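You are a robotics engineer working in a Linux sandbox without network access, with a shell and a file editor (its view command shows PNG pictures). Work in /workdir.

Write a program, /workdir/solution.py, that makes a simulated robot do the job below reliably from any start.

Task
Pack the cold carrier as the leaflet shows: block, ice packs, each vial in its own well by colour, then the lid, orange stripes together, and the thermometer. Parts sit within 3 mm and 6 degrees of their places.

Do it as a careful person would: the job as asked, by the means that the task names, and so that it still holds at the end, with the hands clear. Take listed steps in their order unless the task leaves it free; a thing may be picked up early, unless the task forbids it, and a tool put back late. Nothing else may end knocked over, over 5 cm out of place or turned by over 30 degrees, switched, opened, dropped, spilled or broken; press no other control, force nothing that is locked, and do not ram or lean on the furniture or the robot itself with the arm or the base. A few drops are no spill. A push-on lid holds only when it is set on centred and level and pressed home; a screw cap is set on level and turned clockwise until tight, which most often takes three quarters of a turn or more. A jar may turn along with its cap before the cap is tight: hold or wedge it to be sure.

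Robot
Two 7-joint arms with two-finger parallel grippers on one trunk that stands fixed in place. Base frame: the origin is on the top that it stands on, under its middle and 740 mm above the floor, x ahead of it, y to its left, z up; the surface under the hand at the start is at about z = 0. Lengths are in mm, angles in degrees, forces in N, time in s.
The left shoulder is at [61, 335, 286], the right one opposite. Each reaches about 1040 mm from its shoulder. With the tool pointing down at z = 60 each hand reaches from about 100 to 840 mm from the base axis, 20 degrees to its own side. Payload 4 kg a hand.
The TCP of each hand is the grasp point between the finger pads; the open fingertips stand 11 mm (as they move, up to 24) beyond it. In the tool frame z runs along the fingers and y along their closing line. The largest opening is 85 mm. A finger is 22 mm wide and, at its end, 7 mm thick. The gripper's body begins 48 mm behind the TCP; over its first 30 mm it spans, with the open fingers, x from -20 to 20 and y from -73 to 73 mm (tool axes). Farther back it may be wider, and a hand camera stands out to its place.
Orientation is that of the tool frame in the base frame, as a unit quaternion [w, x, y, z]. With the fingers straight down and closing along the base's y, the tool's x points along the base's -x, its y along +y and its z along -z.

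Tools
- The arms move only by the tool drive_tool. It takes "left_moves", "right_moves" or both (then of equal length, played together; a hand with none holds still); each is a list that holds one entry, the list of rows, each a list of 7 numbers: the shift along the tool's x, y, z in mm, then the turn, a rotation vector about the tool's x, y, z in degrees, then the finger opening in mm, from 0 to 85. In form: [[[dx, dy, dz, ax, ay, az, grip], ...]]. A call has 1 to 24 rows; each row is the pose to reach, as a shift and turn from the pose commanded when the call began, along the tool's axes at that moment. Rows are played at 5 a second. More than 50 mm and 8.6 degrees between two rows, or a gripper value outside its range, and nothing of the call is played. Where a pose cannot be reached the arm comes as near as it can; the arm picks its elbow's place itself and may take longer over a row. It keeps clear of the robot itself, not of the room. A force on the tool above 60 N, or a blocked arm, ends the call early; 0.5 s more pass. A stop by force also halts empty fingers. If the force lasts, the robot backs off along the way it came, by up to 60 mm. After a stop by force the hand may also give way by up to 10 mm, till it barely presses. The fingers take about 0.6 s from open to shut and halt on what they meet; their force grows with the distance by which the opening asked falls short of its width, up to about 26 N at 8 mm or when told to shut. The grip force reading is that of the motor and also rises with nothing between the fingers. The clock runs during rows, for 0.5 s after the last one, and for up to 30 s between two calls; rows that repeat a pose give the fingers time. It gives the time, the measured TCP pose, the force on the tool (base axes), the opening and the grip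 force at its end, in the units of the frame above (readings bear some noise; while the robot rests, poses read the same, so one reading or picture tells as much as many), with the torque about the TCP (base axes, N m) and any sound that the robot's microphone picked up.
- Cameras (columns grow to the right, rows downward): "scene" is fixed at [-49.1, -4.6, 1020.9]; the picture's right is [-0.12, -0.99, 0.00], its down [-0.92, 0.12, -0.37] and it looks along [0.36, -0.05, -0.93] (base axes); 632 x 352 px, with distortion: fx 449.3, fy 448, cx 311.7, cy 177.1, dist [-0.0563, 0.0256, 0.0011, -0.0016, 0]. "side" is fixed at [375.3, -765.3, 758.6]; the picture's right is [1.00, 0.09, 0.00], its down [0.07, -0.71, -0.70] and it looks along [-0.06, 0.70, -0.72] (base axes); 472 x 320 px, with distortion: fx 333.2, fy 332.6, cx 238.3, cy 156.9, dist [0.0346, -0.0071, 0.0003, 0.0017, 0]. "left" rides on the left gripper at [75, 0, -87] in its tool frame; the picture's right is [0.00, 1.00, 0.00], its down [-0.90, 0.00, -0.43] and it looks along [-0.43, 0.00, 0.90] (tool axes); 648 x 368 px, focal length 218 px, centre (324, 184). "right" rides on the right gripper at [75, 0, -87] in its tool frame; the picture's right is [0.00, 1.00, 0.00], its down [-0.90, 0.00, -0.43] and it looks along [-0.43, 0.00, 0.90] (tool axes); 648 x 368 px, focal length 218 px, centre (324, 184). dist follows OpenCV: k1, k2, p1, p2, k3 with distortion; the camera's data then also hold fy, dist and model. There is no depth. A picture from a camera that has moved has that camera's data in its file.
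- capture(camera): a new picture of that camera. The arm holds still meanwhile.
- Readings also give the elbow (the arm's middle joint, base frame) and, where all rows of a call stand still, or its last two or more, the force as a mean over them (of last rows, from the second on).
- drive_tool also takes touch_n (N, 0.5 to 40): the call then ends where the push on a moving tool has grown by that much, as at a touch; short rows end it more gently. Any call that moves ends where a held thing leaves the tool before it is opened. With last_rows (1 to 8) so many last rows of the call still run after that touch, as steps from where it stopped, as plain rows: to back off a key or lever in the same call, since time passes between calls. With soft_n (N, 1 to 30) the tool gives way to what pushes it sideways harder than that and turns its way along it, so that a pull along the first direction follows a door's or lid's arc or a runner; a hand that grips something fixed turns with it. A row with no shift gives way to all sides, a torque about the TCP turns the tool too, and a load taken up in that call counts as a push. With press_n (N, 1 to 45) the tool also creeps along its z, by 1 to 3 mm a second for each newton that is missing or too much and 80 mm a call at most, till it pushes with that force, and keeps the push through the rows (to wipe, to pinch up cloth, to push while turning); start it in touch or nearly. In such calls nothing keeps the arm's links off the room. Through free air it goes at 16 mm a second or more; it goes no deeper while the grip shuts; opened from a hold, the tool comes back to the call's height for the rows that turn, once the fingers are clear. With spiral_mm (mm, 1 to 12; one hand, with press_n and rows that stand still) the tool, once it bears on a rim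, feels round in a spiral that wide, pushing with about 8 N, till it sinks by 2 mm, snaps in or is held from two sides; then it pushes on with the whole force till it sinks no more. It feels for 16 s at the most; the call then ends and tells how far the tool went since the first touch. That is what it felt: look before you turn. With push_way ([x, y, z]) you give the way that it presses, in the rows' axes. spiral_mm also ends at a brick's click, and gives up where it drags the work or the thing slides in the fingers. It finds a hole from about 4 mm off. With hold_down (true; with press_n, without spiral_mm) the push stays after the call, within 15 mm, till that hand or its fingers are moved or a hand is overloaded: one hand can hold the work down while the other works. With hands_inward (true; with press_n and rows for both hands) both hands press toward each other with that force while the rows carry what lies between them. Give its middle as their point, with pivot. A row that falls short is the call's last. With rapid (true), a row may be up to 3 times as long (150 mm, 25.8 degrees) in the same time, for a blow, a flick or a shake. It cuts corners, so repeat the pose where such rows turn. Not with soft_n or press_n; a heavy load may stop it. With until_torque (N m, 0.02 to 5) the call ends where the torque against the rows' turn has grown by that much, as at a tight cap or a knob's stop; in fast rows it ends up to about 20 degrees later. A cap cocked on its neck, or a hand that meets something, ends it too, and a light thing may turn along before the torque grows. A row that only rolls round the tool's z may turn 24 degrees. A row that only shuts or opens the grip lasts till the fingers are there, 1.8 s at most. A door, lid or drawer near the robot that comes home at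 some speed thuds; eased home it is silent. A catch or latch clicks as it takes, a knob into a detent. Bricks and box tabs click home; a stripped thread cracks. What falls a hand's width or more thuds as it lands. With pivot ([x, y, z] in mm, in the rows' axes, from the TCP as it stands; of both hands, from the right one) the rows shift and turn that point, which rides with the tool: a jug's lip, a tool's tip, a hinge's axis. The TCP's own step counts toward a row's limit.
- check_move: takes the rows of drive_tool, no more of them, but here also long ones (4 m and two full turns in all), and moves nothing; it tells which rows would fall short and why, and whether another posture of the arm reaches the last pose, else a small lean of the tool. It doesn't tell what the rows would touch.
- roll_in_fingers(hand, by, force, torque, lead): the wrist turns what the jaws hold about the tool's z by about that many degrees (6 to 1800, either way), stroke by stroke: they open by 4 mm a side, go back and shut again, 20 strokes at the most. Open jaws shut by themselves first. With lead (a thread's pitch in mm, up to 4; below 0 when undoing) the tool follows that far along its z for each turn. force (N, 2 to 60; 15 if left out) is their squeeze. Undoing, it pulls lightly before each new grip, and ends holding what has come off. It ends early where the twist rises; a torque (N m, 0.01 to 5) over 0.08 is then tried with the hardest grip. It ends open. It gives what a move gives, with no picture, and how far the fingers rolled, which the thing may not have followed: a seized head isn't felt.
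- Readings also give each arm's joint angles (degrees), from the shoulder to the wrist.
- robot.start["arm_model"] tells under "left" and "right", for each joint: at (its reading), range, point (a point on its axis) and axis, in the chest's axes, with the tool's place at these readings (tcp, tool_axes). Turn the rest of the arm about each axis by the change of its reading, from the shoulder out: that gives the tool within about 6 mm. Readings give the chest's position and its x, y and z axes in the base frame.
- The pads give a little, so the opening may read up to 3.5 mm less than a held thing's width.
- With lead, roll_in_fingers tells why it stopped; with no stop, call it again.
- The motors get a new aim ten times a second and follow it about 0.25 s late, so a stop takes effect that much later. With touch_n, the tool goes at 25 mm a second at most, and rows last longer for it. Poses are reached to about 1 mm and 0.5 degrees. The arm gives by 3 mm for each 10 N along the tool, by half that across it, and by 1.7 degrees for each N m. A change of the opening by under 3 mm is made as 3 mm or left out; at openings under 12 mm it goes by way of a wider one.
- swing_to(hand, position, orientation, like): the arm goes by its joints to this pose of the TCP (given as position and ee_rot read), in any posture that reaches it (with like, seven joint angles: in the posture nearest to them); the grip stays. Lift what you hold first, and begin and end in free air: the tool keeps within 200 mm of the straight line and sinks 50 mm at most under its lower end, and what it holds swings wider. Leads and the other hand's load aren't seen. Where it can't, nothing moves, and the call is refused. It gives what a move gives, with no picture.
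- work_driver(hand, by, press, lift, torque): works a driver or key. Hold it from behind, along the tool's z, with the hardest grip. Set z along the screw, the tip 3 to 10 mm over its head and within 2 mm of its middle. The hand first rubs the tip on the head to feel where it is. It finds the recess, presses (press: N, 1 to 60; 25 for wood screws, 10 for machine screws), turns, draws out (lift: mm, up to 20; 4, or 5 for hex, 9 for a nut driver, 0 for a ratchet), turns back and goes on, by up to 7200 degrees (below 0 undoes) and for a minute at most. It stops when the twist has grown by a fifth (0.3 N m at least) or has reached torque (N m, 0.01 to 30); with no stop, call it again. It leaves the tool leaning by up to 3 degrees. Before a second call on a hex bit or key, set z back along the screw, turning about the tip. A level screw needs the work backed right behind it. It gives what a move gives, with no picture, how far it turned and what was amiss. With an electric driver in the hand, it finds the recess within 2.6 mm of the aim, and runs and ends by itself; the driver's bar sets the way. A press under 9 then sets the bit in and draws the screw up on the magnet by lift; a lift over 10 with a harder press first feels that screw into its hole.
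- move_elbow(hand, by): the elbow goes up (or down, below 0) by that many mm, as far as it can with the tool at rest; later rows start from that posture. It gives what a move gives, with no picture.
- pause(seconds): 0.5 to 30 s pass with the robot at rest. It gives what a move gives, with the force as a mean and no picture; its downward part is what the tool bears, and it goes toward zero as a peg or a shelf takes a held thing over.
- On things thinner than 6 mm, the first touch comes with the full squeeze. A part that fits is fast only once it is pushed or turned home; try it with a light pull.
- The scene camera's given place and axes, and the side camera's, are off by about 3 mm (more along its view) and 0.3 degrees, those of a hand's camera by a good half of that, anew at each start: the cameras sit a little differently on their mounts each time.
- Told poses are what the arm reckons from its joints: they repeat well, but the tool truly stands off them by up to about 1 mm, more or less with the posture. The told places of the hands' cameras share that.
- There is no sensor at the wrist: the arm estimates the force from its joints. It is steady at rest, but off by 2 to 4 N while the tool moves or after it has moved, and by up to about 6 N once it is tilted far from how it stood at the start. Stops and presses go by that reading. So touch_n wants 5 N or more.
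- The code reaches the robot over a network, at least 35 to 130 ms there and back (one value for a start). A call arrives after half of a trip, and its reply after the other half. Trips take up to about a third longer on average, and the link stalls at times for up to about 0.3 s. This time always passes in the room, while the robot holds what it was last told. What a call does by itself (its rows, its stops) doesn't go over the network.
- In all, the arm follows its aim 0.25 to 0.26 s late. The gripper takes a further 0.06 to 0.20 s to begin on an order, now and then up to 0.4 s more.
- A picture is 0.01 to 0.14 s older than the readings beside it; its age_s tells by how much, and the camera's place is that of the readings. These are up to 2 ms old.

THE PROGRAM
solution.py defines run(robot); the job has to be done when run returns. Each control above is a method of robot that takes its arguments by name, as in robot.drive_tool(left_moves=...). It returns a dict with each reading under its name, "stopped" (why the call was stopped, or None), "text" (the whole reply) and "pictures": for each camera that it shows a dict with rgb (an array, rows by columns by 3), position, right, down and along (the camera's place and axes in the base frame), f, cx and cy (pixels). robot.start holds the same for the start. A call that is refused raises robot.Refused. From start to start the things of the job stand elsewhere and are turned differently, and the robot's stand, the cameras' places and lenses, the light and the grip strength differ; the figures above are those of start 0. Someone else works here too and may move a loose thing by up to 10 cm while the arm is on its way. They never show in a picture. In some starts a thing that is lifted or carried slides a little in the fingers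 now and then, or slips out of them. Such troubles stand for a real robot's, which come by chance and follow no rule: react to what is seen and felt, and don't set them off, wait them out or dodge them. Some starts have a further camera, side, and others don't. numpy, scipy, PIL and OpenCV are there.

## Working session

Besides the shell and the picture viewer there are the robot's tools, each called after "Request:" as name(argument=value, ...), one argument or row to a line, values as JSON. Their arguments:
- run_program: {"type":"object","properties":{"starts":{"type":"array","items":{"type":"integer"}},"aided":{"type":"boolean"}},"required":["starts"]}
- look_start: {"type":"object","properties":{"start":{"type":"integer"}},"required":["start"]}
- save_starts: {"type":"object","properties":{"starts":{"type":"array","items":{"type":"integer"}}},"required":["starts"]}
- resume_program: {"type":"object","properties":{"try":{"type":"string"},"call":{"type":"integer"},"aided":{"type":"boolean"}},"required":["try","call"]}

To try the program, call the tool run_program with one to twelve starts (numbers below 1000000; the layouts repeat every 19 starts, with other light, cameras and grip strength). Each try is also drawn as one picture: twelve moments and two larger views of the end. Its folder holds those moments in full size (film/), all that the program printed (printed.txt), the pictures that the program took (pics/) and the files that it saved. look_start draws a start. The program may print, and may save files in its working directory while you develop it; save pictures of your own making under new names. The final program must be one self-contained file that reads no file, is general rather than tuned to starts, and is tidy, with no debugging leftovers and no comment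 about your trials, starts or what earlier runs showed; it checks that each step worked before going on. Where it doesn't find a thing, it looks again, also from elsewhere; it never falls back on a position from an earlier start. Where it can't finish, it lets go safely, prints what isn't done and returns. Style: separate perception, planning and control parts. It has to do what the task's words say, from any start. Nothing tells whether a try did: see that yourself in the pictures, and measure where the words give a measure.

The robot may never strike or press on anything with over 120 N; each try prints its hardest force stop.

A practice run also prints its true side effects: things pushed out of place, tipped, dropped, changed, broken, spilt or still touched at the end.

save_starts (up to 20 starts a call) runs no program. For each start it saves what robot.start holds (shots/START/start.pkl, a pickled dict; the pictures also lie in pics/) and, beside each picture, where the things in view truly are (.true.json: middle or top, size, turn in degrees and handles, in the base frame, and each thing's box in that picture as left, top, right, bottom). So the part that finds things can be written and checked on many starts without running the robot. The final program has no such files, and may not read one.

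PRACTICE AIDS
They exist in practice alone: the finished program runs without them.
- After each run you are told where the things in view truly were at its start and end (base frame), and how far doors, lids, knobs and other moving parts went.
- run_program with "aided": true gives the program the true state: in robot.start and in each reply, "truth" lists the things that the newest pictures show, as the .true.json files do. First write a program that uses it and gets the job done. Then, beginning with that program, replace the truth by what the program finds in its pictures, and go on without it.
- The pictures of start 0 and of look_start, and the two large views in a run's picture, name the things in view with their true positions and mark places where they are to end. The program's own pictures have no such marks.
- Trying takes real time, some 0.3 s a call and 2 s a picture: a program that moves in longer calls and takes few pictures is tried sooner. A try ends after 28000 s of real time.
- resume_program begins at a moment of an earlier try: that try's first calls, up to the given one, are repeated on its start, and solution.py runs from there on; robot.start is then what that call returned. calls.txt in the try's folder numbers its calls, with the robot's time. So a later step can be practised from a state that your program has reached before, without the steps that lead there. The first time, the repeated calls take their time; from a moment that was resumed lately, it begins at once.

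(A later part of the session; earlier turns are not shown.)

View /workdir/view/prelid_b.png

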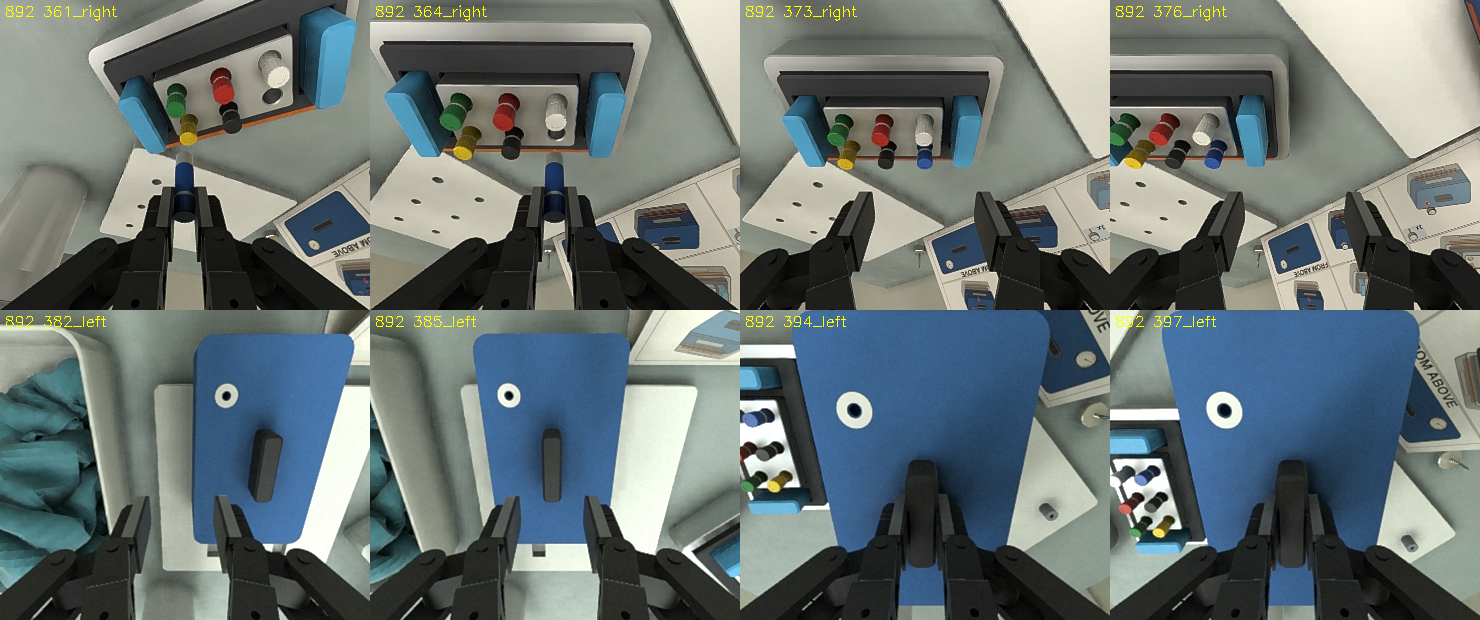

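```bash
cd /workdir; cmp solution.py bak/final_5.py && echo "unchanged since the run"; grep -nE "^(import|from) " solution.py; echo ---; grep -nEi "\bopen\(|imwrite|imread|pickle|np\.(load|save)|truth|aided|debug|todo|\bos\." solution.py; echo ---; grep -n "print(" solution.py; echo ---; sed -n 1,25p solution.py; echo ---; grep -h "Trying again" runs/061_*/printed.txt
```

```text
unchanged since the run
6:import collections
7:import contextlib
8:import copy
9:import functools
10:import heapq
11:import itertools
12:from dataclasses import dataclass, field
14:import cv2
15:import numpy as np
16:from numpy.linalg import inv, norm
17:from scipy.ndimage import median_filter
18:from scipy.optimize import least_squares
19:from scipy.spatial.transform import Rotation
---
---
1971:                print(f"Trying again: {mishap}.")
2370:                    print(f"While putting things right, {mishap}.")
2407:        print("The carrier is packed.")
2409:        print(f"Stopped: {trouble}. Not done: {', '.join(packer.undone())}.")
---
"""Packs the cold carrier as its leaflet shows.

Lengths are in mm, angles in degrees, poses are 4 x 4 matrices in the base frame. After some
geometry and the things of the job come the three parts: perception, planning and control.
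"""
import collections
import contextlib
import copy
import functools
import heapq
import itertools
from dataclasses import dataclass, field

import cv2
import numpy as np
from numpy.linalg import inv, norm
from scipy.ndimage import median_filter
from scipy.optimize import least_squares
from scipy.spatial.transform import Rotation

# ======================================================================================
# Geometry
# ======================================================================================


---
Trying again: the first ice pack has slipped.
Trying again: the lid has slipped.
Trying again: the blue vial has slipped.
Trying again: the fingers didn't close on the lid.
```

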